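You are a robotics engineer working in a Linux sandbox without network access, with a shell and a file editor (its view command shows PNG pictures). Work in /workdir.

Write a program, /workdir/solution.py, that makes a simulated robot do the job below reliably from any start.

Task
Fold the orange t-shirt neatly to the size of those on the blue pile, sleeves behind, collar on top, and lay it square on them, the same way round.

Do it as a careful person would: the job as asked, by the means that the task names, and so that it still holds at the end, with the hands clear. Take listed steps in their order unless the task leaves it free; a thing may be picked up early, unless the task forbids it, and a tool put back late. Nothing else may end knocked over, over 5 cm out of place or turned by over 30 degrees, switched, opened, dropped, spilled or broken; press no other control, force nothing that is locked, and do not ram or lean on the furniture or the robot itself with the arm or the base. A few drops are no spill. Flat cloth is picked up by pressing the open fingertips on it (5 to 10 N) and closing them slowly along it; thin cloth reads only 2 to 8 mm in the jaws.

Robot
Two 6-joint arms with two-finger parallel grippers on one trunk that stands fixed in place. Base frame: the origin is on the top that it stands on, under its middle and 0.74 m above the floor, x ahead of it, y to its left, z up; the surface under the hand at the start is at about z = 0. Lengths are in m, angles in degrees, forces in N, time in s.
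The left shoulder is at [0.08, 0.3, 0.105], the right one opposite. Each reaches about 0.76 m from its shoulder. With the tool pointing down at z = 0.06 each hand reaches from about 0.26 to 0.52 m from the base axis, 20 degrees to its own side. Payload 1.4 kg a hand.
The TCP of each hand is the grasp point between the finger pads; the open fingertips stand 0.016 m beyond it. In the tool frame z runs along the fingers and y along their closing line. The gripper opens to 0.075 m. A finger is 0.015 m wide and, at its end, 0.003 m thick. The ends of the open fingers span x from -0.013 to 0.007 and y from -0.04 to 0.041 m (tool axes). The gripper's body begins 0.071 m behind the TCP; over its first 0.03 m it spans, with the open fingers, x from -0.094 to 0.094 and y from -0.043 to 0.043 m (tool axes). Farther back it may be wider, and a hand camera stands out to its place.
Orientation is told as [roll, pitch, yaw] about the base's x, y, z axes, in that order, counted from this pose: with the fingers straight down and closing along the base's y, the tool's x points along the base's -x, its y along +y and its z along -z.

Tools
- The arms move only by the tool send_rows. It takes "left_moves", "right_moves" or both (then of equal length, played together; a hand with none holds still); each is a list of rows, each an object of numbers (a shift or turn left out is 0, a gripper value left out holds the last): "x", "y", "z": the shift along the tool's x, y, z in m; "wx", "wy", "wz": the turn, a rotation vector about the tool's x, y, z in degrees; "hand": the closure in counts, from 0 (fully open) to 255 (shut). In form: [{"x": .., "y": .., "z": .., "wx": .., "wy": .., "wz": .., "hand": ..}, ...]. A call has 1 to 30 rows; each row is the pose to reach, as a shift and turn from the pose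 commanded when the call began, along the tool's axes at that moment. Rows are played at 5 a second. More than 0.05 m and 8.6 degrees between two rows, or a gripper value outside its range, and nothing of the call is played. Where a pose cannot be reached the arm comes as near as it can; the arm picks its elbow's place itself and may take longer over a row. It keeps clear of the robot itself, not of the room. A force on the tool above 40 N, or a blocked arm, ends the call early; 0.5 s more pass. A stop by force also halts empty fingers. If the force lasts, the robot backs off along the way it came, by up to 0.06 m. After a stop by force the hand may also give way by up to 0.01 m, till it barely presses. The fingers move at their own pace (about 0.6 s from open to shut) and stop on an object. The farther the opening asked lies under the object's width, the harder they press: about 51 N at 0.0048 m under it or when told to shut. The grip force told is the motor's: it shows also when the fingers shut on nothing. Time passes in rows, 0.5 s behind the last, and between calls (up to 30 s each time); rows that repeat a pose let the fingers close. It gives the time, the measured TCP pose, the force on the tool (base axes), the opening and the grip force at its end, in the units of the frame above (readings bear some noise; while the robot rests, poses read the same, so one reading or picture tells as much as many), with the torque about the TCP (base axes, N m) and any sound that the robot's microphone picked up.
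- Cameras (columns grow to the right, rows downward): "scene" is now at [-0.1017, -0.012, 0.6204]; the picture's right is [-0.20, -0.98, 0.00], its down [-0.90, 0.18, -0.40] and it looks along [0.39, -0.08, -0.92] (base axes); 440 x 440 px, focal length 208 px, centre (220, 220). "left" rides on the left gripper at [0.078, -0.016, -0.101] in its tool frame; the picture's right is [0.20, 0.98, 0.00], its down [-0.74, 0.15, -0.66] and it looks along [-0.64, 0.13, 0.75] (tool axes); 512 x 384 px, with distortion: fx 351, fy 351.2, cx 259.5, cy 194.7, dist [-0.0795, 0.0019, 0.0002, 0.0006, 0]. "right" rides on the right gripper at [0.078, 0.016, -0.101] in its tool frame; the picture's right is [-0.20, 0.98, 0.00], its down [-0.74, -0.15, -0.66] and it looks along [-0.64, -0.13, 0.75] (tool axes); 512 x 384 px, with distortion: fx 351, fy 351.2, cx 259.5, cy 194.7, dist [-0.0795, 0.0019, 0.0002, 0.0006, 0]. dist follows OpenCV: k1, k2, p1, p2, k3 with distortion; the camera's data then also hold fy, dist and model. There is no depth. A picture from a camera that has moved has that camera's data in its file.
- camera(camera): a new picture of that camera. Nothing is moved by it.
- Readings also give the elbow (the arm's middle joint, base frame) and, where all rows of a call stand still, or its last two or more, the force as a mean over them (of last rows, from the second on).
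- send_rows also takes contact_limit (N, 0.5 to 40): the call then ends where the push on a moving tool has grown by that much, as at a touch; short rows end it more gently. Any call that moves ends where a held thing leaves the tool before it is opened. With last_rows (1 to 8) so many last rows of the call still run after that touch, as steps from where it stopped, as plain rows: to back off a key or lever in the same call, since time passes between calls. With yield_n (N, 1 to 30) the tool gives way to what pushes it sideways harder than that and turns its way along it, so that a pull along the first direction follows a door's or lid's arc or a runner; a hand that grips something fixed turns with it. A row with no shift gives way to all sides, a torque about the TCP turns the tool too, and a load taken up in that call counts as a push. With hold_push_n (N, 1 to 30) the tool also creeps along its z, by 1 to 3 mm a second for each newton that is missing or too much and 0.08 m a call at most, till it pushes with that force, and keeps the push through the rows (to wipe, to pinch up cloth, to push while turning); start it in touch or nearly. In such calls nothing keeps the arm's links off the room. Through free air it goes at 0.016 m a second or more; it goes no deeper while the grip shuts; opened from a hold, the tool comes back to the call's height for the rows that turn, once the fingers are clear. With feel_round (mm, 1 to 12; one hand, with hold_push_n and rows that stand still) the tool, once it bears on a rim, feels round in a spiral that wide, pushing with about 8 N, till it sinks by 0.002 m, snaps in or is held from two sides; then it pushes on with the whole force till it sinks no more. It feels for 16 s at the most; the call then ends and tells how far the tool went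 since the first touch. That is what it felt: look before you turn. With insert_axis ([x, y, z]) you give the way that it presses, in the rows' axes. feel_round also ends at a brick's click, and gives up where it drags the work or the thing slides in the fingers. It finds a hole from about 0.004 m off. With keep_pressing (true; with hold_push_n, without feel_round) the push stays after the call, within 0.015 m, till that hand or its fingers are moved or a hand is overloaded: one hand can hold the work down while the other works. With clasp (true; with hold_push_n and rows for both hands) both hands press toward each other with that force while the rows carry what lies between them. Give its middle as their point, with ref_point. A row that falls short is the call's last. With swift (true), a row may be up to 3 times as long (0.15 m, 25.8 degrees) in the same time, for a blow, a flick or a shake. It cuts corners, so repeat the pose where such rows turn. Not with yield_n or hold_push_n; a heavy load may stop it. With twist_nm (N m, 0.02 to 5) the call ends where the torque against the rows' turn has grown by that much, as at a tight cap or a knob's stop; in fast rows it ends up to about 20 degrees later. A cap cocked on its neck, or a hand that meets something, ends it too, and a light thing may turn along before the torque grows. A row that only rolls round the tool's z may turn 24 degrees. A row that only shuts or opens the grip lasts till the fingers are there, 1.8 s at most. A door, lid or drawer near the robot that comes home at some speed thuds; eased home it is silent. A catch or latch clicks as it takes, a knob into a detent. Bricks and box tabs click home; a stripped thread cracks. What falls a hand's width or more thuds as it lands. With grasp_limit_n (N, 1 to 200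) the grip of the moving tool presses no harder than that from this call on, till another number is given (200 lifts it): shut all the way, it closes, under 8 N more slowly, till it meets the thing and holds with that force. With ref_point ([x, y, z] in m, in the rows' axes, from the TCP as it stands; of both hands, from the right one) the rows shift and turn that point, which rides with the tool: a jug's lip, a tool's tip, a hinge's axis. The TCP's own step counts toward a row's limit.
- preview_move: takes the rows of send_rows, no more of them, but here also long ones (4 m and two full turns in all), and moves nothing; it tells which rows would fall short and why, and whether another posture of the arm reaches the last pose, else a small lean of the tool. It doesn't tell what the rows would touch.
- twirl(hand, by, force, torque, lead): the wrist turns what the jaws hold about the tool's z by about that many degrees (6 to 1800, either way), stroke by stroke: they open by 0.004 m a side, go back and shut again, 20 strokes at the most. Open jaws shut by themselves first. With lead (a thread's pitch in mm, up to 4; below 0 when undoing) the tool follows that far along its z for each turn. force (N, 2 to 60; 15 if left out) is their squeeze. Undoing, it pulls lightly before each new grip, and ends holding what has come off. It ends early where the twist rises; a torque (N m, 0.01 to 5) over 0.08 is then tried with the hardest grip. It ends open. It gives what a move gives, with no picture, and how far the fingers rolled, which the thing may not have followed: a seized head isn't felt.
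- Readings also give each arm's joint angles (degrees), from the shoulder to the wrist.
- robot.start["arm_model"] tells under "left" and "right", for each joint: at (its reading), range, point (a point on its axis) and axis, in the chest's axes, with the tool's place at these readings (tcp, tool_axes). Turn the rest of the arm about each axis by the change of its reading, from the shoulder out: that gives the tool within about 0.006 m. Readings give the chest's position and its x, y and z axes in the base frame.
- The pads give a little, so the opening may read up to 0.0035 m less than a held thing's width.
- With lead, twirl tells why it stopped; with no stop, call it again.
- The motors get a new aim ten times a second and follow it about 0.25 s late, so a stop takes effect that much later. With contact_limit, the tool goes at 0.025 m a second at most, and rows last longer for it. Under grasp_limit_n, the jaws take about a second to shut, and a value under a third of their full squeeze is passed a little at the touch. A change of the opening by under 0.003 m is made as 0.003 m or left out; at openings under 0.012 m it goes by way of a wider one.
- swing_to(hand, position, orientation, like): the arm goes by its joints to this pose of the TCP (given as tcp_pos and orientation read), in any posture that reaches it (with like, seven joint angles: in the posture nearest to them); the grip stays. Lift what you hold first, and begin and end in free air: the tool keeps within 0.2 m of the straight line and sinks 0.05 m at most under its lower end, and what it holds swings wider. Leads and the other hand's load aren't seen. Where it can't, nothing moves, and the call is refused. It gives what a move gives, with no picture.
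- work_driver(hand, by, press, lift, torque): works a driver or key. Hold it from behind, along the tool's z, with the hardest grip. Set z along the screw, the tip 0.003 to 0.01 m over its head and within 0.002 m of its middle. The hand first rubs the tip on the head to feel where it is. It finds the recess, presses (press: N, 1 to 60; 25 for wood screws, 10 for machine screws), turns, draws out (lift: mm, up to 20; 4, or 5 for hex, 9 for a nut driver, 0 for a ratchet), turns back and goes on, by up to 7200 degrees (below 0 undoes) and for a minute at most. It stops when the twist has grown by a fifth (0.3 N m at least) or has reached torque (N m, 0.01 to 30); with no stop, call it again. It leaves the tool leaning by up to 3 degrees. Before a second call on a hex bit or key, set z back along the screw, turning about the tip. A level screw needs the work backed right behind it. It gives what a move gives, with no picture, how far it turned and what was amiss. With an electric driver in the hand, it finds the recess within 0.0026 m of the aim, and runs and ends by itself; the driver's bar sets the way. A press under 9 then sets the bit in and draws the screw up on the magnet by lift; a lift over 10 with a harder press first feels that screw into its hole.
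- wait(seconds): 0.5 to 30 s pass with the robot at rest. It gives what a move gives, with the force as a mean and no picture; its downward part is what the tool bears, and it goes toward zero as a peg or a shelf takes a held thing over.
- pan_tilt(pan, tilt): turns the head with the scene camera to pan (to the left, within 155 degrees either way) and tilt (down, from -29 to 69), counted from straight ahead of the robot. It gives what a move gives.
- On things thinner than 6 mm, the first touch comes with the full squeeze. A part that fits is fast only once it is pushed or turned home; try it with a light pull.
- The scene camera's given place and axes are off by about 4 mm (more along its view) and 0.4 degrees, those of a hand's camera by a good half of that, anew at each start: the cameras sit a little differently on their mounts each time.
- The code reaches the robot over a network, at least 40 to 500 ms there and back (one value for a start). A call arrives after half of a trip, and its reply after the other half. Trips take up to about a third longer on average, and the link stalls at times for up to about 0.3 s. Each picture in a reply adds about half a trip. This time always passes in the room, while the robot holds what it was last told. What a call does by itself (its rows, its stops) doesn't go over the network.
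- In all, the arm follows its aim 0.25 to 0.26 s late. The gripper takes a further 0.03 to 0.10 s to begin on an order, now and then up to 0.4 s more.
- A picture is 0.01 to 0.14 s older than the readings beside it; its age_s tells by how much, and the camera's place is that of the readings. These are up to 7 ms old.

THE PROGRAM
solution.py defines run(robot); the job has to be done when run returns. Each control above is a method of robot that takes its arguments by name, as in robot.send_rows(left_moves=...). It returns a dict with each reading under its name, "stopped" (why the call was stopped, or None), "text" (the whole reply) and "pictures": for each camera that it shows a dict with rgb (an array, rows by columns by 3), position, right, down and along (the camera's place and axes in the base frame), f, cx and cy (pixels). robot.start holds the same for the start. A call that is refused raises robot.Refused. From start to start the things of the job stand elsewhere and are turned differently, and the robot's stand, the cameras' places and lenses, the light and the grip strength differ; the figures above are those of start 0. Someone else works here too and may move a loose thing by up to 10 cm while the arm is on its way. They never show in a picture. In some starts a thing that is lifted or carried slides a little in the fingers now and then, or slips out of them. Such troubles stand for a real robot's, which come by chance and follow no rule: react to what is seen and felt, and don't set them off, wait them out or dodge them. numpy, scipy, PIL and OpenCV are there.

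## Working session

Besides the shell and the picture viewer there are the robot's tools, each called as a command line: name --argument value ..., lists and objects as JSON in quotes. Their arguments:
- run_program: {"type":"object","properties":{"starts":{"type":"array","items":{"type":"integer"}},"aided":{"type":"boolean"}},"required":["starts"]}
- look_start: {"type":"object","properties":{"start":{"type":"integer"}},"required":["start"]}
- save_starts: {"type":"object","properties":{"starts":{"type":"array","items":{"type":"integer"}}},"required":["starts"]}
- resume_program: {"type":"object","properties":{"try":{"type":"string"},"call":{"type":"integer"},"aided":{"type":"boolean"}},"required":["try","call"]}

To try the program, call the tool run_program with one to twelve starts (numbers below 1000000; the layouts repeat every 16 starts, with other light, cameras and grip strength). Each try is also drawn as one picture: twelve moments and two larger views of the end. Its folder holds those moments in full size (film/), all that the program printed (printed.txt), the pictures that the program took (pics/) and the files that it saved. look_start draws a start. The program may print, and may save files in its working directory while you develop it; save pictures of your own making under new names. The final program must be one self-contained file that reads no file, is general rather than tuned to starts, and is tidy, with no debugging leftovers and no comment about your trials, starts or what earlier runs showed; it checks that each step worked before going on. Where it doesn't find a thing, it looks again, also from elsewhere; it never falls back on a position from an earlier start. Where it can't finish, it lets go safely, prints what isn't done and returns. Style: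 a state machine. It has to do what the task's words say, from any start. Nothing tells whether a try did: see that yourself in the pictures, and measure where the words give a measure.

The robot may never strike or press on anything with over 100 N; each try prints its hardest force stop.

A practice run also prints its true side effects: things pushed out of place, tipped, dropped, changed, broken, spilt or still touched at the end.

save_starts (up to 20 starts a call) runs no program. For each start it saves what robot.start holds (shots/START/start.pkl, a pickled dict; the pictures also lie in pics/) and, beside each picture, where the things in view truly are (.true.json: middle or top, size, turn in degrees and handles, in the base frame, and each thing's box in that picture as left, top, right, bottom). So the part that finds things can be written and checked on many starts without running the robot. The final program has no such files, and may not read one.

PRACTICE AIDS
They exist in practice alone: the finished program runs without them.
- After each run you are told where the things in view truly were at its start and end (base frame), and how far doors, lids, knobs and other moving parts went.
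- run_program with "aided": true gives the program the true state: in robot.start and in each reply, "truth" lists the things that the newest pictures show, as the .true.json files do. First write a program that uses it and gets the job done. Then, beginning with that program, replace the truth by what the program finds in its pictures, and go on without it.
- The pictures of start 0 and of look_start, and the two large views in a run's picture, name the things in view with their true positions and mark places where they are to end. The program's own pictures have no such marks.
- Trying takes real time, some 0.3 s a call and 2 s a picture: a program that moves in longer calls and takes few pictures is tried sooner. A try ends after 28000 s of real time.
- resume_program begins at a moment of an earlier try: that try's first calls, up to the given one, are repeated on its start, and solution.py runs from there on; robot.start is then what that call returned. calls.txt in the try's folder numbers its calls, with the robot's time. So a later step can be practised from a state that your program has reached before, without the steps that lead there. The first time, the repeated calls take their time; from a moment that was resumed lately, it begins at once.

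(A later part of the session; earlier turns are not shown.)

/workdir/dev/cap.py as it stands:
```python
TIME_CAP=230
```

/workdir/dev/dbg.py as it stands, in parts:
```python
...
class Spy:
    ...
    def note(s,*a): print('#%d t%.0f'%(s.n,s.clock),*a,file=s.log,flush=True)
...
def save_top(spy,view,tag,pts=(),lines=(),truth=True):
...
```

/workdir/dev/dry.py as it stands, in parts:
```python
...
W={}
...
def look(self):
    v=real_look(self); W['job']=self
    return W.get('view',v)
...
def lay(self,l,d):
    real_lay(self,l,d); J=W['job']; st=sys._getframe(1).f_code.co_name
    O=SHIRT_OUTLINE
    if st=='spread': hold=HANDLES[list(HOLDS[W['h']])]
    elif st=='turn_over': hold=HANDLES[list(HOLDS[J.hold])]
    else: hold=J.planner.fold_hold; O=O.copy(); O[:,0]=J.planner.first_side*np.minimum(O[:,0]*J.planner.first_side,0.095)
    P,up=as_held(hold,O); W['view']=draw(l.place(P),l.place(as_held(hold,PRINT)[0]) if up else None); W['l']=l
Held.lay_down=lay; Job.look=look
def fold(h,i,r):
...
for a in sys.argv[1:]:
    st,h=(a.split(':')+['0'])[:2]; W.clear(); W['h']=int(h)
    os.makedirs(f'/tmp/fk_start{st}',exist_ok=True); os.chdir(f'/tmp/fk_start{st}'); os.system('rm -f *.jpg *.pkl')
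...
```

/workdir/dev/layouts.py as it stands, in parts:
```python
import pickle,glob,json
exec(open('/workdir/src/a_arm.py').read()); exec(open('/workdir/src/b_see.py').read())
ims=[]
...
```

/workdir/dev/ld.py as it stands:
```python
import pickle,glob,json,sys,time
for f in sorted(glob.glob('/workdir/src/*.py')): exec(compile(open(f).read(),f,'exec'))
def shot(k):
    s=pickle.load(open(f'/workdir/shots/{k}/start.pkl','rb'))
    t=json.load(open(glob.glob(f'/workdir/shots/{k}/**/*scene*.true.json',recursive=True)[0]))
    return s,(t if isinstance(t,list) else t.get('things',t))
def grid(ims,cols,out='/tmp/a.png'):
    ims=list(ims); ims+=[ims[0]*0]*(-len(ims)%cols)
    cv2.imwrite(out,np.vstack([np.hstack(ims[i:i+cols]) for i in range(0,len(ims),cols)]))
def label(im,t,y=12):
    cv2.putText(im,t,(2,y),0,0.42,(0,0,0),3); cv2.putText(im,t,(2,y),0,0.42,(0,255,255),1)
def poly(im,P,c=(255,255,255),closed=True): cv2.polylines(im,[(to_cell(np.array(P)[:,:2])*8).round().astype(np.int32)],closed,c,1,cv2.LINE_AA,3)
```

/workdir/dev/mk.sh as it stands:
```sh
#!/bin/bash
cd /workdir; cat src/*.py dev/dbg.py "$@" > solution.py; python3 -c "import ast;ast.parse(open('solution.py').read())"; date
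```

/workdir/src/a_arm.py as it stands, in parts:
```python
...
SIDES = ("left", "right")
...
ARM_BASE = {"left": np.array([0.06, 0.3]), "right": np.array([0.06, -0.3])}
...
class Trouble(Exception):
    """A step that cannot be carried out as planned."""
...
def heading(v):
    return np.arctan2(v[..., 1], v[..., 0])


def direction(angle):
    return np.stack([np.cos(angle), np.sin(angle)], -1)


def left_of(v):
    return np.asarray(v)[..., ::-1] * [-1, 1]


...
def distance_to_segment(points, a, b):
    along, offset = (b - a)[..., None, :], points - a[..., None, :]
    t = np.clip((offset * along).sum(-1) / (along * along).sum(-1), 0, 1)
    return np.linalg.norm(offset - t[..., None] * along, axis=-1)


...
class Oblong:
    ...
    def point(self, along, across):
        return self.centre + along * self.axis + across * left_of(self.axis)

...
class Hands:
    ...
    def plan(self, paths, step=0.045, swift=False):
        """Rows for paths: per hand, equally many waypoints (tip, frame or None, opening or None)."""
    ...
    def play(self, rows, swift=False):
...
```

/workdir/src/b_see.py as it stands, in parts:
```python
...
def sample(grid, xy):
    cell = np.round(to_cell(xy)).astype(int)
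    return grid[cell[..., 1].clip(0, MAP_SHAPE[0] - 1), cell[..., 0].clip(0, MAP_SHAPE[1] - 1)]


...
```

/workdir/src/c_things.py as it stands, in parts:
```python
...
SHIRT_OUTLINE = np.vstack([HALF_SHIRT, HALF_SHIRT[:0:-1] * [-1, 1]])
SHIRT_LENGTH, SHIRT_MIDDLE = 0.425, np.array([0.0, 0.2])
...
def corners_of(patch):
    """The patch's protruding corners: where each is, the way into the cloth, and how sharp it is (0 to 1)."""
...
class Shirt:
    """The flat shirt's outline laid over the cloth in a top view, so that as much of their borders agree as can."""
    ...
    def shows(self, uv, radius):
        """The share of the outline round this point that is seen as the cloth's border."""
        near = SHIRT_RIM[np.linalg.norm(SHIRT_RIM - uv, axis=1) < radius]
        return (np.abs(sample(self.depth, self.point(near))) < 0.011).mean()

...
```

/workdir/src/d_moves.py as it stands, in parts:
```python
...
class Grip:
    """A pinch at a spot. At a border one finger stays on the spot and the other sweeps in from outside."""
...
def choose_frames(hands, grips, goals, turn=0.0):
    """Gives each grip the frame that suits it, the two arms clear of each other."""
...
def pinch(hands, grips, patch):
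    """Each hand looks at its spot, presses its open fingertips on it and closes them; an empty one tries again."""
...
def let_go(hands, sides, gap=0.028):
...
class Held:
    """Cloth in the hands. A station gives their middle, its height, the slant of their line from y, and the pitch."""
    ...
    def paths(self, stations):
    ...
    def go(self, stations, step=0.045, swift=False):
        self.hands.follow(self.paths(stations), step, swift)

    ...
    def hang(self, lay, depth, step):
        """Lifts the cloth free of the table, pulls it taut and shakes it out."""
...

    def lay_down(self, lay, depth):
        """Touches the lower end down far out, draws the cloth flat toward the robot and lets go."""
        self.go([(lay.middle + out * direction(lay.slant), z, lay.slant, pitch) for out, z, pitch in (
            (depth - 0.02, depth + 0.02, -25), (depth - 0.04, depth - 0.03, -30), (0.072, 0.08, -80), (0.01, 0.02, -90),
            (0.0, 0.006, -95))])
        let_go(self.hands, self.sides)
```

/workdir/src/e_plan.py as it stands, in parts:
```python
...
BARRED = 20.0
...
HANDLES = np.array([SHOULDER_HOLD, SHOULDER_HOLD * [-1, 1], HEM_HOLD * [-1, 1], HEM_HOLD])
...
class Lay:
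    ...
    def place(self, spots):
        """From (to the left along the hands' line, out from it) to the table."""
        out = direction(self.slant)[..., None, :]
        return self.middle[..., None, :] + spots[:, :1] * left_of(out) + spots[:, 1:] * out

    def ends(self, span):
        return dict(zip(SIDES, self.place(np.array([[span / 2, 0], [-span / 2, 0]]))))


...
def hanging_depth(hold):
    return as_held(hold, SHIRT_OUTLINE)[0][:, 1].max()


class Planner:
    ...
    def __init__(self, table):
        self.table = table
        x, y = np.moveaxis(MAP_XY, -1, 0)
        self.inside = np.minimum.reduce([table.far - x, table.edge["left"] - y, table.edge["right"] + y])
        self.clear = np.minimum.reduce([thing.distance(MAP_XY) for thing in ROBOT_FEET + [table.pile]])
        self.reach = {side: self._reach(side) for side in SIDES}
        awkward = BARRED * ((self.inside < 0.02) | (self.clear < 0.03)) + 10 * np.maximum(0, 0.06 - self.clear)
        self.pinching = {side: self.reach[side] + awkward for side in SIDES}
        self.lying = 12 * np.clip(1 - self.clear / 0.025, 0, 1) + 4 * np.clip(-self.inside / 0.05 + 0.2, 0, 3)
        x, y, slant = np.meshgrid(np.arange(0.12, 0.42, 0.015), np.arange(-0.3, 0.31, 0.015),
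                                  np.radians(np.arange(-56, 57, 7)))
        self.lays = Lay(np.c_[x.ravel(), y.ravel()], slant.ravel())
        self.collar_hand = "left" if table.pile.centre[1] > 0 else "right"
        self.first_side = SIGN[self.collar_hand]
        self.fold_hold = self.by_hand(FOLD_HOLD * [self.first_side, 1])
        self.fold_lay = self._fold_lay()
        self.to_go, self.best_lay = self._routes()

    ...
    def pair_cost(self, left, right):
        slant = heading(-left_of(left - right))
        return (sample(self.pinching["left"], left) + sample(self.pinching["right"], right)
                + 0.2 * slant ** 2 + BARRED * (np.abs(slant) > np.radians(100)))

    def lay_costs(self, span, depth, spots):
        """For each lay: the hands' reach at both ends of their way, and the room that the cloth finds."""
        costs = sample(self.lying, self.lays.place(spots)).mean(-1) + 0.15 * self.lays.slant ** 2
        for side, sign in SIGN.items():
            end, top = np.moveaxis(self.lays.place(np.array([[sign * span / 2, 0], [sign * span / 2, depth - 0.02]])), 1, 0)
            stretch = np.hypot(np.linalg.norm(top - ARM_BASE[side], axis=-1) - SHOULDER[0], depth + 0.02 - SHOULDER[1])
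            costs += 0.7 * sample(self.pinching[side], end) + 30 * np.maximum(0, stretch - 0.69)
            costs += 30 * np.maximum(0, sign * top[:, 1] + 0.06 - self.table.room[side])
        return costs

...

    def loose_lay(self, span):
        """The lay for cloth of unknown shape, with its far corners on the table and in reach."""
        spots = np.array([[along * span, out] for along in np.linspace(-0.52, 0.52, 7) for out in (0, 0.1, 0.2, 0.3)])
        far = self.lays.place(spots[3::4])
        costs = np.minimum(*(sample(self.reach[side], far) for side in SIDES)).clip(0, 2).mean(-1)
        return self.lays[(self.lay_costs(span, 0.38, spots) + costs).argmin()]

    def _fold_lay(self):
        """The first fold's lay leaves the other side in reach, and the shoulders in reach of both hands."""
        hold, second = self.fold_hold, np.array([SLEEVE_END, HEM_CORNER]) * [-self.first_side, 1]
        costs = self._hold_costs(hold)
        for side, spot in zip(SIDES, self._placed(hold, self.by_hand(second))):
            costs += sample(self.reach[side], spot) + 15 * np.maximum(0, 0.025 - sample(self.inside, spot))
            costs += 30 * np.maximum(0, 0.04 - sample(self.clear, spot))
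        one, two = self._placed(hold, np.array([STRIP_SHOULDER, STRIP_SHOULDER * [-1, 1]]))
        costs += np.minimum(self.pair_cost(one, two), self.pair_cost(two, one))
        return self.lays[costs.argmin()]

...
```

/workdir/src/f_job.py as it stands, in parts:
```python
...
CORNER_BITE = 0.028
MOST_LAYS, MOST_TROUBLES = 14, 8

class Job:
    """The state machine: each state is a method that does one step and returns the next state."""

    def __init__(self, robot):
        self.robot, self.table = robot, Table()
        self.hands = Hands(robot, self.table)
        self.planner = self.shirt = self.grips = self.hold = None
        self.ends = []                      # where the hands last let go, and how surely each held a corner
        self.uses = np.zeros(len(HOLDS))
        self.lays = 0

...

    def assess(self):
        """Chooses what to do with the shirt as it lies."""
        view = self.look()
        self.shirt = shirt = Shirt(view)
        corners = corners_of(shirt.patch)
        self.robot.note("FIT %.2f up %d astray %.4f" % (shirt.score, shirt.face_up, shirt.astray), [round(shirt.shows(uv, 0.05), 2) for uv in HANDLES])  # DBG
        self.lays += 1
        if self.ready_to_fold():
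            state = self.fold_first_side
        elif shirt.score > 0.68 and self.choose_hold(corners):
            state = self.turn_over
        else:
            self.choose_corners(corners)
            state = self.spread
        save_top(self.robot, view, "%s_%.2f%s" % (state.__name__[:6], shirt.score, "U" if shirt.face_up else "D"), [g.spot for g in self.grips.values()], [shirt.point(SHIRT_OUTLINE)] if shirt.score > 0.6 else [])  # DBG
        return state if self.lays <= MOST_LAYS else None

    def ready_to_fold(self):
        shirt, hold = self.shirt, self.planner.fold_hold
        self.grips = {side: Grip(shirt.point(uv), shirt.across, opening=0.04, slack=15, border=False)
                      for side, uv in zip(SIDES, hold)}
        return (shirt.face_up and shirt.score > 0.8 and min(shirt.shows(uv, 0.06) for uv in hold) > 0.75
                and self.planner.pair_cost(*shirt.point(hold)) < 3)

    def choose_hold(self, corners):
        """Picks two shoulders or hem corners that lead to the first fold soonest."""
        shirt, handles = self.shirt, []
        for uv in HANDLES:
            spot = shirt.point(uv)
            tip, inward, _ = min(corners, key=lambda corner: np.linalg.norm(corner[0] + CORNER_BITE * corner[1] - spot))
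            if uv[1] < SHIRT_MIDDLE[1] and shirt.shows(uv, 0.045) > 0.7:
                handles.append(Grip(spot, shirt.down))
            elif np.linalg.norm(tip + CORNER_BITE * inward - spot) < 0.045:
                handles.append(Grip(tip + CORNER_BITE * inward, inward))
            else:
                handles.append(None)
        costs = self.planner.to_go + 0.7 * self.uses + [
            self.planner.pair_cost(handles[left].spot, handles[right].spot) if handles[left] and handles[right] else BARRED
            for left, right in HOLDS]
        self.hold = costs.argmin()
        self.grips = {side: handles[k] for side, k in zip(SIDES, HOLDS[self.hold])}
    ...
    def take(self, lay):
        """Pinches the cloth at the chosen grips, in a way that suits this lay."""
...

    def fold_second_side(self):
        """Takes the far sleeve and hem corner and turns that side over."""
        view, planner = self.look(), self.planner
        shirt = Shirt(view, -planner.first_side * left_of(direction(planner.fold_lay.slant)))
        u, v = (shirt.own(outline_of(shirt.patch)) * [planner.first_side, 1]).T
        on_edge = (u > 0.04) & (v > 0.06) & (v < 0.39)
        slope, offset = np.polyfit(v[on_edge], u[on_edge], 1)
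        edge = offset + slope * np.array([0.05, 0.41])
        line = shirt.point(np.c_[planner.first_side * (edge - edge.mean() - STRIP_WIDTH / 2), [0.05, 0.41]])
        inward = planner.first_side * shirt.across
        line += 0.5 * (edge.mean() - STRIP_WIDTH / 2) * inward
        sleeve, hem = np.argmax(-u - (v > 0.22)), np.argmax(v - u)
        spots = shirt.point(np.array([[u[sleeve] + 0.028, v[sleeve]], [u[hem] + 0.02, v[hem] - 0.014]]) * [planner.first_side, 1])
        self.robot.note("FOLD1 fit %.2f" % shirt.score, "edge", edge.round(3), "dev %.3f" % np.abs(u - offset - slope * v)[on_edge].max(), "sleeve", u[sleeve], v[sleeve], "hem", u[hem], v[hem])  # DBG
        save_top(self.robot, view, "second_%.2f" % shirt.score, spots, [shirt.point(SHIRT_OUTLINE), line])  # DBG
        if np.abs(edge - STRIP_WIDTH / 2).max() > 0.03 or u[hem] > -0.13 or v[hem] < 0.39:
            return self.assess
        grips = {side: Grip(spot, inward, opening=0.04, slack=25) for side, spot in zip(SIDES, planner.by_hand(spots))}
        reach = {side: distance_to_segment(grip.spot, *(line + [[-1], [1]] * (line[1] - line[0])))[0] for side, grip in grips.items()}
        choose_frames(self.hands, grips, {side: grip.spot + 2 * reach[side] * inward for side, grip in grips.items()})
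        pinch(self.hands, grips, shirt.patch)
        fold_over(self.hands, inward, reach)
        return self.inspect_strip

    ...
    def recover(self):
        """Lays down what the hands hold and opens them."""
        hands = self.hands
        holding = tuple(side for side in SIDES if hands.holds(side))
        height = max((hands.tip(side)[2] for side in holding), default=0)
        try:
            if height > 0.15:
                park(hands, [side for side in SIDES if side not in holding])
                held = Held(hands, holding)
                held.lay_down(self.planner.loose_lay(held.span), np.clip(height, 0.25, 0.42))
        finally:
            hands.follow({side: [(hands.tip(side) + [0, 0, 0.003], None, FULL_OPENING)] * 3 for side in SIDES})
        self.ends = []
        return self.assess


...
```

View /tmp/a.png

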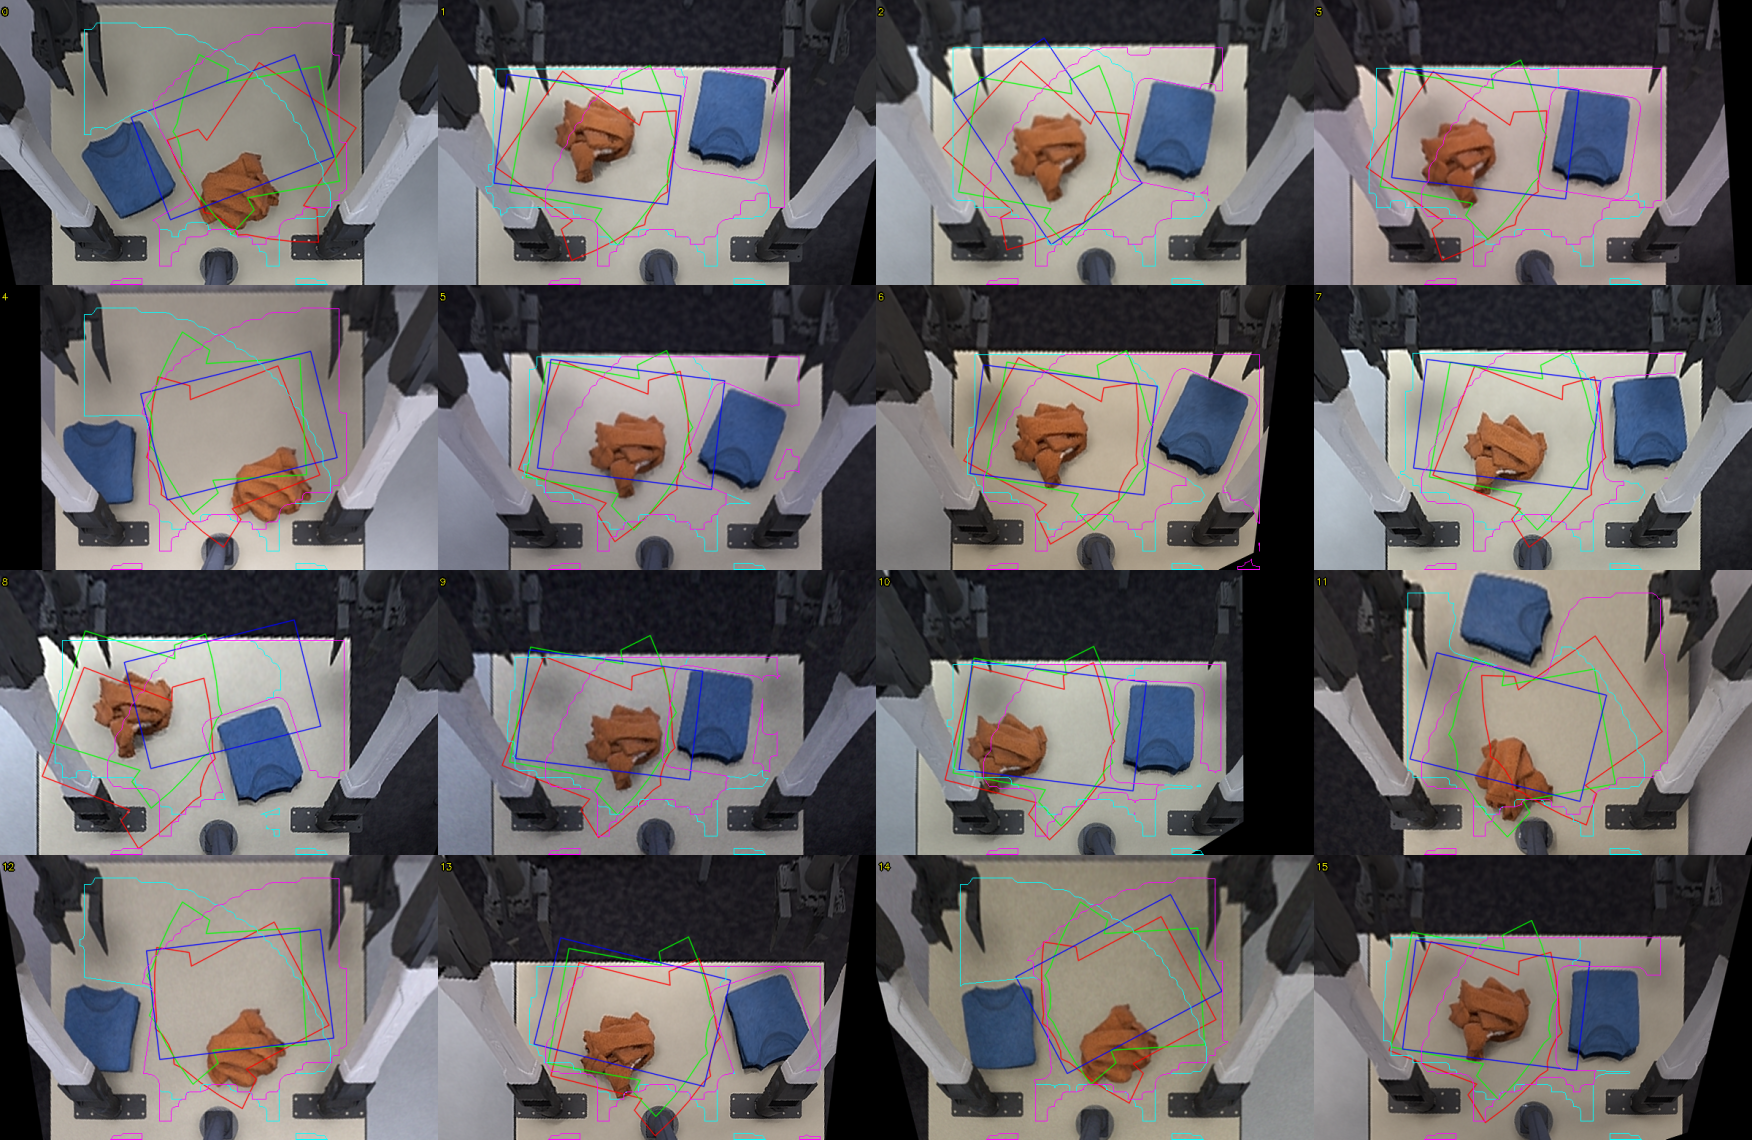

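```bash
cd /workdir; python3 - <<'E'
p='dev/dry.py'; s=open(p).read()
s=s.replace("Held.lay_down=lay;","""def taut(self,station,step):
    if len(self.sides)==2:
        self.span=W.get('span',0.42) if step>0.03 else self.span+0.01; self.go([station])
Held.pull_taut=taut
Held.lay_down=lay;""")
open(p,'w').write(s)
E
(python3 dev/dry.py 0:0 1:1 2:2 3:3 4:4 5:5 6:6 7:7 > /tmp/d1.txt 2>&1 &  python3 dev/dry.py 8:0 9:1 10:2 11:3 12:4 13:5 14:6 15:7 > /tmp/d2.txt 2>&1; wait); cat /tmp/d1.txt /tmp/d2.txt | uniq | cut -c1-200
```

```text
0:0 clock 80 cpu 9 survey spread turn_o fold_f fold_s inspec
1:1 clock 79 cpu 9 survey spread turn_o fold_f fold_s inspec
2:2 clock 81 cpu 9 survey spread turn_o fold_f fold_s inspec
3:3 clock 80 cpu 9 survey spread turn_o fold_f fold_s inspec
4:4 clock 80 cpu 9 survey spread turn_o fold_f fold_s inspec
5:5 clock 79 cpu 9 survey spread turn_o fold_f fold_s inspec
6:6 clock 58 cpu 7 survey spread fold_f fold_s inspec
7:7 clock 98 cpu 11 survey spread turn_o turn_o fold_f fold_s inspec
8:0 clock 58 cpu 7 survey spread fold_f fold_s inspec
9:1 clock 102 cpu 11 survey spread turn_o turn_o fold_f fold_s inspec
10:2 clock 79 cpu 9 survey spread turn_o fold_f fold_s inspec
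11:3 clock 96 cpu 10 survey spread turn_o turn_o fold_f fold_s inspec
fold_first_side: the left hand cannot pinch at [ 0.549 -0.098]
12:4 clock 39 cpu 11 survey spread fold_f recove fold_f recove fold_f recove fold_f recove fold_f recove fold_f recove fold_f recove fold_f
13:5 clock 106 cpu 11 survey spread turn_o turn_o fold_f fold_s inspec
14:6 clock 83 cpu 9 survey spread turn_o fold_f fold_s inspec
15:7 clock 101 cpu 11 survey spread turn_o turn_o fold_f fold_s inspec
```

```bash
cd /workdir; python3 - <<'E'
p='src/f_job.py'; s=open(p).read()
a=s.index('    def assess(self)'); b=s.index('    def fold_second_side')
s=s[:a]+'''    def assess(self):
        """Chooses the best thing to do with the shirt as it lies, of those that the arms can do."""
        view = self.look()
        self.shirt = shirt = Shirt(view)
        corners = corners_of(shirt.patch)
        self.robot.note("FIT %.2f up %d astray %.4f" % (shirt.score, shirt.face_up, shirt.astray), [float(round(shirt.shows(uv, 0.05), 2)) for uv in HANDLES])  # DBG
        self.lays += 1
        if self.lays > MOST_LAYS: return None
        for self.take in itertools.chain(self.takes_to_fold(), self.takes_to_turn(corners), self.takes_to_spread(corners)):
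            if self.take.feasible(self.hands):
                save_top(self.robot, view, "%s_%.2f%s" % (self.take.state.__name__[:6], shirt.score, "U" if shirt.face_up else "D"), [g.spot for g in self.take.grips.values()], [shirt.point(SHIRT_OUTLINE)] if shirt.score > 0.6 else [])  # DBG
                self.ends = []
                return self.take.state
        raise Trouble("no hand can get at the shirt")

    def takes_to_fold(self):
        shirt, hold = self.shirt, self.planner.fold_hold
        if (shirt.face_up and shirt.score > 0.8 and min(shirt.shows(uv, 0.06) for uv in hold) > 0.75
                and self.planner.pair_cost(*shirt.point(hold)) < 3):
            grips = [Grip(spot, shirt.across, opening=0.04, slack=15, border=False) for spot in shirt.point(hold)]
            yield Take(self.fold_first_side, dict(zip(SIDES, grips)), self.planner.fold_lay)

    def takes_to_turn(self, corners):
        """Two of the shoulders and hem corners, those first that lead to the first fold soonest."""
        shirt, handles = self.shirt, {}
        for k, uv in enumerate(HANDLES if shirt.score > 0.68 else []):
            spot = shirt.point(uv)
            tip, inward, _ = min(corners, key=lambda corner: np.linalg.norm(corner[0] + CORNER_BITE * corner[1] - spot))
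            if uv[1] < SHIRT_MIDDLE[1] and shirt.shows(uv, 0.045) > 0.7:
                handles[k] = Grip(spot, shirt.down)
            elif np.linalg.norm(tip + CORNER_BITE * inward - spot) < 0.045:
                handles[k] = Grip(tip + CORNER_BITE * inward, inward)
        costs = {k: self.planner.to_go[k] + 0.7 * self.holds_used.count(k) + self.planner.pair_cost(handles[left].spot, handles[right].spot)
                 for k, (left, right) in enumerate(HOLDS) if left in handles and right in handles}
        self.robot.note("holds", {HOLDS[k]: float(c.round(1)) for k, c in costs.items()})  # DBG
        for k in sorted(costs, key=costs.get):
            if costs[k] < BARRED:
                yield Take(self.turn_over, {side: handles[end] for side, end in zip(SIDES, HOLDS[k])}, self.planner.best_lay[k], hold=k)

    def takes_to_spread(self, corners):
        """Two points far apart that are likely corners of the shirt, or else one that a hand can get."""
        grips, trusts, fresh = [], [], []
        for tip, inward, sharpness in corners:
            grips.append(Grip(tip + CORNER_BITE * inward, inward))
            held = [trust for end, trust in self.ends if np.linalg.norm(tip - end) < 0.06]
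            hung = distance_to_segment(tip, self.ends[0][0], self.ends[-1][0] + 1e-6)[0] if self.ends else 0.0
            trusts.append(held[0] if held else 0.5 * sharpness + 0.5 * min(hung / 0.25, 1))
            fresh.append(not held)
        merits = {}
        for i, j in itertools.permutations(range(len(grips)), 2):
            span = np.linalg.norm(grips[i].spot - grips[j].spot)
            if span > 0.1 and (fresh[i] or fresh[j]):
                merits[("left", i), ("right", j)] = (trusts[i] + trusts[j] + 2 * min(span, 0.45)
                                                     - 0.5 * self.planner.pair_cost(grips[i].spot, grips[j].spot))
        for side, k in itertools.product(SIDES, range(len(grips))):
            merits[(side, k),] = trusts[k] - 2 - 0.3 * sample(self.planner.pinching[side], grips[k].spot)
        self.robot.note("corners", [(g.spot.round(2).tolist(), float(round(t, 2))) for g, t in zip(grips, trusts)], max(merits, key=merits.get))  # DBG
        for picks in sorted(merits, key=merits.get, reverse=True):
            yield Take(self.spread, {side: grips[k] for side, k in picks}, self.planner.usual_lay, trusts=[trusts[k] for _, k in picks])

    def pick_up(self):
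        pinch(self.hands, self.take.grips, self.shirt.patch)
        return Held(self.hands, tuple(self.take.grips))

    def spread(self):
        """Hangs the cloth up by two of its corners and lays it out."""
        held = self.pick_up()
        held.hang(self.take.lay, 0.45, 0.04)
        wide, depth = held.span > 0.43, np.clip(0.62 - 0.55 * held.span, 0.36, 0.45)
        lay, held.span = self.planner.loose_lay(held.span)
        held.lay_down(lay, depth)
        self.ends = [(lay.ends(held.span)[side], max(trust, 0.9 * wide)) for side, trust in zip(held.sides, self.take.trusts)]
        return self.assess

    def turn_over(self):
        """Hangs the shirt up by shoulders or hem corners and lays it down flat."""
        lay, depth = self.take.lay, hanging_depth(HANDLES[list(HOLDS[self.take.hold])])
        self.holds_used.append(self.take.hold)
        held = self.pick_up()
        held.hang(lay, depth, 0.012)
        held.lay_down(lay, depth)
        self.ends = [(end, 0.9) for end in lay.ends(held.span).values()]
        return self.assess

    def fold_first_side(self):
        """Hangs the shirt up by the first fold's line and lays it face down, that side on its back."""
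        depth = hanging_depth(self.planner.fold_hold)
        held = self.pick_up()
        held.hang(self.take.lay, depth, 0.008)
        held.lay_down(self.take.lay, depth)
        return self.fold_second_side

'''+s[b:]
s=s.replace('''class Job:''','''class Take:
    """A way to take the shirt up: the state that does it, the grips, and where the shirt is then laid."""

    def __init__(self, state, grips, lay, hold=None, trusts=None):
        self.state, self.grips, self.lay, self.hold, self.trusts = state, grips, lay, hold, trusts

    def feasible(self, hands):
        spots = [grip.spot for grip in self.grips.values()]
        line = spots[0] - spots[-1]
        turn = self.lay.slant - heading(-left_of(line)) if line.any() else 0.0
        try:
            choose_frames(hands, self.grips, self.lay.ends(np.linalg.norm(line)), turn)
        except Trouble:
            return False
        return True


class Job:''')
s=s.replace("self.planner = self.shirt = self.grips = self.hold = None","self.planner = self.shirt = self.take = None").replace("self.uses = np.zeros(len(HOLDS))","self.holds_used = []")
s=s.replace("held.lay_down(self.planner.loose_lay(held.span), np.clip(height, 0.25, 0.42))","lay, held.span = self.planner.loose_lay(held.span)\n                held.lay_down(lay, np.clip(height, 0.25, 0.42))")
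open(p,'w').write(s)
p='src/a_arm.py'; s=open(p).read(); s="import itertools\n\n"+s; open(p,'w').write(s)
p='src/e_plan.py'; s=open(p).read()
a=s.index('    def loose_lay'); b=s.index('    def _fold_lay')
s=s[:a]+'''    def loose_lay(self, span):
        """The lay for cloth of unknown shape, with its far corners on the table and in reach, and the span for it."""
        options = []
        for used in np.linspace(span, min(span, 0.34), 5):
            spots = np.array([[along * used, out] for along in np.linspace(-0.52, 0.52, 7) for out in (0, 0.1, 0.2, 0.3)])
            far = self.lays.place(spots[3::4])
            costs = np.minimum(*(sample(self.reach[side], far) for side in SIDES)).clip(0, 2).mean(-1)
            costs += self.lay_costs(used, np.clip(0.62 - 0.55 * span, 0.36, 0.45), spots) + 12 * (span - used)
            options.append((costs.min(), self.lays[costs.argmin()], used))
        return min(options, key=lambda option: option[0])[1:]

'''+s[b:]
s=s.replace("        self.fold_lay = self._fold_lay()\n","        self.fold_lay, self.usual_lay = self._fold_lay(), self.loose_lay(0.34)[0]\n")
s=s.replace("costs += 30 * np.maximum(0, sign * top[:, 1] + 0.06 - self.table.room[side])","costs += 60 * np.maximum(0, sign * top[:, 1] + 0.07 - self.table.room[side])\n            costs += 30 * np.maximum(0, 0.27 - np.linalg.norm(top - ARM_BASE[side], axis=-1))")
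open(p,'w').write(s)
p='src/d_moves.py'; s=open(p).read()
a=s.index('    def lay_down')
s=s[:a]+'''    def lay_down(self, lay, depth):
        """Touches the lower end down far out, draws the cloth flat toward the robot and lets go."""
        for shortening in (0, 0.03, 0.06, 0.1):
            out = depth - shortening
            try:
                rows = self.hands.plan(self.paths([(lay.middle + out * direction(lay.slant), z, lay.slant, pitch) for out, z, pitch in (
                    (out - 0.02, depth + 0.02, -25), (out - 0.04, depth - 0.03, -30), (0.072, 0.08, -80), (0.01, 0.02, -90), (0.0, 0.006, -95))]))
                break
            except Trouble as trouble:
                self.hands.robot.note("lay shortened", trouble)  # DBG
                self.span -= shortening / 3
        else:
            raise Trouble("the cloth cannot be laid where there is room for it")
        self.hands.play(rows)
        let_go(self.hands, self.sides)
'''
open(p,'w').write(s)
E
sed -i 's/HOLDS\[J.hold\]/HOLDS[J.take.hold]/; s/W.clear(); /W.clear(); W["span"]=[0.25,0.34,0.45,0.52][(int(st)+int(h))%4]; /' dev/dry.py
(python3 dev/dry.py 0:3 1:2 2:1 3:4 4:7 5:6 6:5 7:0 0:0 2:4 4:2 6:1> /tmp/d1.txt 2>&1 &  python3 dev/dry.py 8:3 9:2 10:1 11:4 12:4 13:6 14:5 15:0 8:2 13:1 11:1 12:6> /tmp/d2.txt 2>&1; wait); cat /tmp/d1.txt /tmp/d2.txt | uniq | cut -c1-200; grep -h "shortened" /tmp/fk_start*/log.txt
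```

```text
0:3 clock 101 cpu 10 survey spread turn_o turn_o fold_f fold_s inspec
1:2 clock 78 cpu 9 survey spread turn_o fold_f fold_s inspec
2:1 clock 102 cpu 11 survey spread turn_o turn_o fold_f fold_s inspec
3:4 clock 80 cpu 8 survey spread turn_o fold_f fold_s inspec
4:7 clock 99 cpu 9 survey spread turn_o turn_o fold_f fold_s inspec
5:6 clock 58 cpu 7 survey spread fold_f fold_s inspec
6:5 clock 77 cpu 9 survey spread turn_o fold_f fold_s inspec
7:0 clock 79 cpu 8 survey spread turn_o fold_f fold_s inspec
0:0 clock 58 cpu 8 survey spread fold_f fold_s inspec
2:4 clock 79 cpu 8 survey spread turn_o fold_f fold_s inspec
4:2 clock 57 cpu 5 survey spread fold_f fold_s inspec
6:1 clock 83 cpu 10 survey spread turn_o fold_f fold_s inspec
8:3 clock 288 cpu 29 survey spread spread spread spread spread spread spread spread spread spread spread spread spread spread
9:2 clock 82 cpu 8 survey spread turn_o fold_f fold_s inspec
10:1 clock 81 cpu 9 survey spread turn_o fold_f fold_s inspec
11:4 clock 118 cpu 12 survey spread turn_o turn_o turn_o fold_f fold_s inspec
12:4 clock 58 cpu 7 survey spread fold_f fold_s inspec
13:6 clock 76 cpu 8 survey spread turn_o fold_f fold_s inspec
14:5 clock 102 cpu 10 survey spread turn_o turn_o fold_f fold_s inspec
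15:0 clock 100 cpu 9 survey spread turn_o turn_o fold_f fold_s inspec
8:2 clock 101 cpu 10 survey spread turn_o turn_o fold_f fold_s inspec
13:1 clock 82 cpu 7 survey spread turn_o fold_f fold_s inspec
11:1 clock 76 cpu 6 survey spread turn_o fold_f fold_s inspec
12:6 clock 80 cpu 6 survey spread turn_o fold_f fold_s inspec
```

```bash
cd /workdir; echo "TIME_CAP=200" > dev/cap.py; dev/mk.sh dev/cap.py
```

```text
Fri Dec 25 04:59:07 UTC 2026
```

run_program --starts '[16,17,18,19,21,23,24,25,26,27,28,29]' --aided true

```text
start 16: the program ran to its end; ended at 202 s after 103 calls; force stops 0; side effects: none; picture: runs/067_start16/film.png
truly, at the start (base frame, m): orange t-shirt middle [0.203, -0.054, 0.028], its own corners (two of the hem, then the upper outer ends) [[0.143, -0.027, 0.002], [0.159, -0.118, 0.002], [0.186, -0.149, 0.001], [0.17, 0.034, 0.001]], the middle of its top edge [0.299, -0.088, 0.002], 20% lying open; folded blue t-shirt middle [0.266, 0.238, 0.031], turned -60.0 degrees; folded blue t-shirt middle [0.272, 0.243, 0.01], turned -62.0 degrees
truly, at the end (base frame, m): orange t-shirt middle [0.375, 0.091, 0.011], its own corners (two of the hem, then the upper outer ends) [[0.508, 0.065, 0.012], [0.392, 0.347, 0.002], [0.568, 0.129, 0.001], [0.216, -0.119, 0.004]], the middle of its top edge [0.393, -0.059, 0.002], 53% lying open; folded blue t-shirt middle [0.262, 0.239, 0.031], turned -57.0 degrees; folded blue t-shirt middle [0.269, 0.244, 0.01], turned -61.0 degrees
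turn_over: a move ended early: stopped in row 4 (right hand): the held thing left the tool; the commanded pose is now the measured one

start 17: the program ran to its end; ended at 221 s after 132 calls; force stops 0; side effects: none; picture: runs/067_start17/film.png
truly, at the start (base frame, m): orange t-shirt middle [0.357, 0.169, 0.028], its own corners (two of the hem, then the upper outer ends) [[0.418, 0.147, 0.002], [0.396, 0.236, 0.002], [0.367, 0.265, 0.001], [0.395, 0.084, 0.001]], the middle of its top edge [0.258, 0.197, 0.002], 20% lying open; folded blue t-shirt middle [0.404, -0.183, 0.031], turned 81.0 degrees; folded blue t-shirt middle [0.394, -0.181, 0.01], turned 78.0 degrees
truly, at the end (base frame, m): orange t-shirt middle [0.314, 0.174, 0.007], its own corners (two of the hem, then the upper outer ends) [[0.437, 0.339, 0.002], [0.22, 0.395, 0.025], [0.299, 0.095, 0.01], [0.448, 0.032, 0.001]], the middle of its top edge [0.238, -0.012, 0.004], 73% lying open; folded blue t-shirt middle [0.404, -0.183, 0.031], turned 81.0 degrees; folded blue t-shirt middle [0.394, -0.181, 0.01], turned 78.0 degrees
spread: the fingers keep closing on nothing

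start 18: the program ran to its end; ended at 215 s after 132 calls; force stops 0; side effects: none; picture: runs/067_start18/film.png
truly, at the start (base frame, m): orange t-shirt middle [0.31, 0.121, 0.028], its own corners (two of the hem, then the upper outer ends) [[0.375, 0.123, 0.002], [0.321, 0.198, 0.002], [0.284, 0.214, 0.001], [0.377, 0.056, 0.001]], the middle of its top edge [0.208, 0.11, 0.002], 20% lying open; folded blue t-shirt middle [0.365, -0.209, 0.031], turned 78.0 degrees; folded blue t-shirt middle [0.356, -0.207, 0.01], turned 75.0 degrees
truly, at the end (base frame, m): orange t-shirt middle [0.284, 0.135, 0.008], its own corners (two of the hem, then the upper outer ends) [[0.459, 0.159, 0.003], [0.279, 0.294, 0.002], [0.41, 0.235, 0.002], [0.249, -0.013, 0.022]], the middle of its top edge [0.286, 0.008, 0.002], 50% lying open; folded blue t-shirt middle [0.365, -0.209, 0.031], turned 78.0 degrees; folded blue t-shirt middle [0.356, -0.207, 0.01], turned 75.0 degrees
turn_over: the fingers keep closing on nothing

start 19: the program ran to its end; ended at 211 s after 130 calls; force stops 1, the hardest at 40 N; side effects: none; picture: runs/067_start19/film.png
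truly, at the start (base frame, m): orange t-shirt middle [0.297, 0.196, 0.028], its own corners (two of the hem, then the upper outer ends) [[0.361, 0.206, 0.002], [0.299, 0.274, 0.002], [0.26, 0.286, 0.001], [0.371, 0.14, 0.001]], the middle of its top edge [0.197, 0.173, 0.002], 20% lying open; folded blue t-shirt middle [0.352, -0.151, 0.031], turned 81.0 degrees; folded blue t-shirt middle [0.342, -0.148, 0.01], turned 78.0 degrees
truly, at the end (base frame, m): orange t-shirt middle [0.337, 0.164, 0.004], its own corners (two of the hem, then the upper outer ends) [[0.521, 0.359, 0.014], [0.219, 0.407, 0.01], [0.233, 0.099, 0.001], [0.548, 0.02, 0.01]], the middle of its top edge [0.293, -0.023, 0.002], 91% lying open; folded blue t-shirt middle [0.354, -0.153, 0.031], turned 82.0 degrees; folded blue t-shirt middle [0.342, -0.148, 0.01], turned 78.0 degrees
spread: a move ended early: stopped in row 6 (left hand): the force on the tool passed its limit at 40 N (the readings are from after the stop); the commanded pose is now the measured one

start 21: the program ran to its end; ended at 207 s after 122 calls; force stops 1, the hardest at 40 N; side effects: none; picture: runs/067_start21/film.png
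truly, at the start (base frame, m): orange t-shirt middle [0.285, 0.068, 0.028], its own corners (two of the hem, then the upper outer ends) [[0.35, 0.059, 0.002], [0.31, 0.142, 0.002], [0.276, 0.164, 0.001], [0.34, -0.007, 0.001]], the middle of its top edge [0.184, 0.075, 0.002], 20% lying open; folded blue t-shirt middle [0.315, -0.233, 0.031], turned 67.0 degrees; folded blue t-shirt middle [0.306, -0.238, 0.01], turned 64.0 degrees
truly, at the end (base frame, m): orange t-shirt middle [0.233, 0.08, 0.019], its own corners (two of the hem, then the upper outer ends) [[0.331, 0.248, 0.005], [0.354, 0.197, 0.024], [0.235, 0.085, 0.039], [0.285, 0.065, 0.018]], the middle of its top edge [0.203, -0.088, 0.002], 35% lying open; folded blue t-shirt middle [0.315, -0.233, 0.031], turned 67.0 degrees; folded blue t-shirt middle [0.306, -0.238, 0.01], turned 64.0 degrees
spread: a move ended early: stopped in row 6 (right hand): the force on the tool passed its limit at 40 N (the readings are from after the stop); the commanded pose is now the measured one

start 23: the program ran to its end; ended at 217 s after 130 calls; force stops 0; side effects: none; picture: runs/067_start23/film.png
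truly, at the start (base frame, m): orange t-shirt middle [0.272, 0.077, 0.028], its own corners (two of the hem, then the upper outer ends) [[0.325, 0.038, 0.002], [0.328, 0.13, 0.002], [0.308, 0.166, 0.001], [0.285, -0.016, 0.001]], the middle of its top edge [0.185, 0.13, 0.002], 20% lying open; folded blue t-shirt middle [0.353, -0.303, 0.031], turned 95.0 degrees; folded blue t-shirt middle [0.341, -0.31, 0.01], turned 93.0 degrees
truly, at the end (base frame, m): orange t-shirt middle [0.269, 0.065, 0.008], its own corners (two of the hem, then the upper outer ends) [[0.274, 0.312, 0.004], [0.419, 0.186, 0.002], [0.363, -0.097, 0.001], [0.344, 0.059, 0.003]], the middle of its top edge [0.177, -0.113, 0.012], 57% lying open; folded blue t-shirt middle [0.347, -0.288, 0.031], turned 87.0 degrees; folded blue t-shirt middle [0.341, -0.316, 0.01], turned 88.0 degrees
spread: the fingers keep closing on nothing

start 24: the program ran to its end; ended at 206 s after 121 calls; force stops 1, the hardest at 40 N; side effects: none; picture: runs/067_start24/film.png
truly, at the start (base frame, m): orange t-shirt middle [0.347, 0.228, 0.028], its own corners (two of the hem, then the upper outer ends) [[0.41, 0.211, 0.002], [0.381, 0.298, 0.002], [0.35, 0.325, 0.001], [0.392, 0.146, 0.001]], the middle of its top edge [0.247, 0.248, 0.002], 21% lying open; folded blue t-shirt middle [0.226, -0.108, 0.031], turned 109.0 degrees; folded blue t-shirt middle [0.218, -0.118, 0.01], turned 106.0 degrees
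truly, at the end (base frame, m): orange t-shirt middle [0.35, 0.187, 0.006], its own corners (two of the hem, then the upper outer ends) [[0.522, 0.378, 0.002], [0.252, 0.433, 0.005], [0.297, 0.088, 0.011], [0.463, 0.097, 0.001]], the middle of its top edge [0.292, 0.001, 0.002], 81% lying open; folded blue t-shirt middle [0.207, -0.112, 0.031], turned 111.0 degrees; folded blue t-shirt middle [0.203, -0.118, 0.01], turned 107.0 degrees
spread: the fingers keep closing on nothing
spread: a move ended early: stopped in row 8 (left hand): the force on the tool passed its limit at 40 N (the readings are from after the stop); the commanded pose is now the measured one

start 25: the program ran to its end; ended at 215 s after 128 calls; force stops 0; side effects: none; picture: runs/067_start25/film.png
truly, at the start (base frame, m): orange t-shirt middle [0.259, 0.08, 0.028], its own corners (two of the hem, then the upper outer ends) [[0.324, 0.072, 0.002], [0.282, 0.153, 0.002], [0.248, 0.175, 0.001], [0.316, 0.005, 0.001]], the middle of its top edge [0.157, 0.084, 0.002], 21% lying open; folded blue t-shirt middle [0.326, -0.16, 0.031], turned 81.0 degrees; folded blue t-shirt middle [0.317, -0.157, 0.01], turned 79.0 degrees
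truly, at the end (base frame, m): orange t-shirt middle [0.229, 0.147, 0.014], its own corners (two of the hem, then the upper outer ends) [[0.371, 0.314, 0.002], [0.232, 0.376, 0.004], [0.272, 0.044, 0.012], [0.206, 0.077, 0.001]], the middle of its top edge [0.143, 0.016, 0.038], 48% lying open; folded blue t-shirt middle [0.327, -0.162, 0.031], turned 82.0 degrees; folded blue t-shirt middle [0.317, -0.158, 0.01], turned 79.0 degrees
spread: a move ended early: stopped in row 1 (left hand): the held thing left the tool; the commanded pose is now the measured one

start 26: the program ran to its end; ended at 222 s after 113 calls; force stops 0; side effects: none; picture: runs/067_start26/film.png
truly, at the start (base frame, m): orange t-shirt middle [0.249, 0.245, 0.028], its own corners (two of the hem, then the upper outer ends) [[0.307, 0.215, 0.002], [0.296, 0.306, 0.002], [0.272, 0.339, 0.001], [0.276, 0.156, 0.001]], the middle of its top edge [0.155, 0.285, 0.002], 20% lying open; folded blue t-shirt middle [0.309, -0.168, 0.031], turned 87.0 degrees; folded blue t-shirt middle [0.299, -0.168, 0.01], turned 84.0 degrees
truly, at the end (base frame, m): orange t-shirt middle [0.254, 0.181, 0.009], its own corners (two of the hem, then the upper outer ends) [[0.256, 0.419, 0.002], [0.37, 0.332, 0.002], [0.267, 0.027, 0.001], [0.386, 0.144, 0.009]], the middle of its top edge [0.182, -0.004, 0.006], 51% lying open; folded blue t-shirt middle [0.309, -0.168, 0.031], turned 87.0 degrees; folded blue t-shirt middle [0.299, -0.168, 0.01], turned 84.0 degrees
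spread: the fingers keep closing on nothing
spread: the fingers keep closing on nothing

start 27: the program ran to its end; ended at 212 s after 117 calls; force stops 0; side effects: none; picture: runs/067_start27/film.png
truly, at the start (base frame, m): orange t-shirt middle [0.16, 0.06, 0.028], its own corners (two of the hem, then the upper outer ends) [[0.184, 0.121, 0.002], [0.094, 0.101, 0.002], [0.064, 0.074, 0.001], [0.246, 0.096, 0.001]], the middle of its top edge [0.13, -0.037, 0.002], 21% lying open; folded blue t-shirt middle [0.587, 0.073, 0.031], turned 165.0 degrees; folded blue t-shirt middle [0.587, 0.064, 0.01], turned 162.0 degrees
truly, at the end (base frame, m): orange t-shirt middle [0.303, -0.083, 0.006], its own corners (two of the hem, then the upper outer ends) [[0.534, -0.199, 0.002], [0.351, -0.314, 0.011], [0.239, 0.004, 0.014], [0.369, 0.061, 0.001]], the middle of its top edge [0.181, 0.065, 0.003], 77% lying open
fold_first_side: the fingers keep closing on nothing

start 28: the program ran to its end; ended at 195 s after 118 calls; force stops 1, the hardest at 40 N; side effects: none; picture: runs/067_start28/film.png
truly, at the start (base frame, m): orange t-shirt middle [0.205, -0.067, 0.028], its own corners (two of the hem, then the upper outer ends) [[0.141, -0.052, 0.002], [0.174, -0.138, 0.002], [0.205, -0.164, 0.001], [0.157, 0.013, 0.001]], the middle of its top edge [0.306, -0.084, 0.002], 20% lying open; folded blue t-shirt middle [0.261, 0.311, 0.031], turned -95.0 degrees; folded blue t-shirt middle [0.271, 0.31, 0.01], turned -97.0 degrees
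truly, at the end (base frame, m): orange t-shirt middle [0.302, -0.048, 0.009], its own corners (two of the hem, then the upper outer ends) [[0.466, -0.19, 0.002], [0.33, -0.231, 0.034], [0.28, 0.072, 0.01], [0.277, 0.039, 0.027]], the middle of its top edge [0.228, 0.118, 0.002], 50% lying open; folded blue t-shirt middle [0.261, 0.311, 0.031], turned -95.0 degrees; folded blue t-shirt middle [0.271, 0.31, 0.01], turned -97.0 degrees
spread: a move ended early: stopped in row 5 (left hand): the force on the tool passed its limit at 40 N (the readings are from after the stop); the commanded pose is now the measured one

start 29: the program ran to its end; ended at 222 s after 121 calls; force stops 3, the hardest at 40 N; side effects: none; picture: runs/067_start29/film.png
truly, at the start (base frame, m): orange t-shirt middle [0.205, 0.106, 0.028], its own corners (two of the hem, then the upper outer ends) [[0.27, 0.109, 0.002], [0.215, 0.183, 0.002], [0.178, 0.199, 0.001], [0.273, 0.042, 0.001]], the middle of its top edge [0.103, 0.094, 0.002], 20% lying open; folded blue t-shirt middle [0.277, -0.289, 0.031], turned 109.0 degrees; folded blue t-shirt middle [0.268, -0.299, 0.01], turned 106.0 degrees
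truly, at the end (base frame, m): orange t-shirt middle [0.244, 0.038, 0.006], its own corners (two of the hem, then the upper outer ends) [[0.205, 0.263, 0.007], [0.372, 0.23, 0.006], [0.413, -0.066, 0.001], [0.195, -0.07, 0.014]], the middle of its top edge [0.196, -0.153, 0.002], 76% lying open; folded blue t-shirt middle [0.277, -0.289, 0.031], turned 109.0 degrees; folded blue t-shirt middle [0.268, -0.299, 0.01], turned 106.0 degrees
spread: a move ended early: stopped in row 5 (left hand): the force on the tool passed its limit at 40 N (the readings are from after the stop); the commanded pose is now the measured one
spread: a move ended early: stopped in row 5 (left hand): the force on the tool passed its limit at 40 N (the readings are from after the stop); the commanded pose is now the measured one
spread: a move ended early: stopped in row 8 (left hand): the force on the tool passed its limit at 40 N (the readings are from after the stop); the commanded pose is now the measured one
```

```bash
cd /workdir; python3 dev/sheet.py 067 . 220 16 17 18 19 21 23
```

```text
(no output)
```

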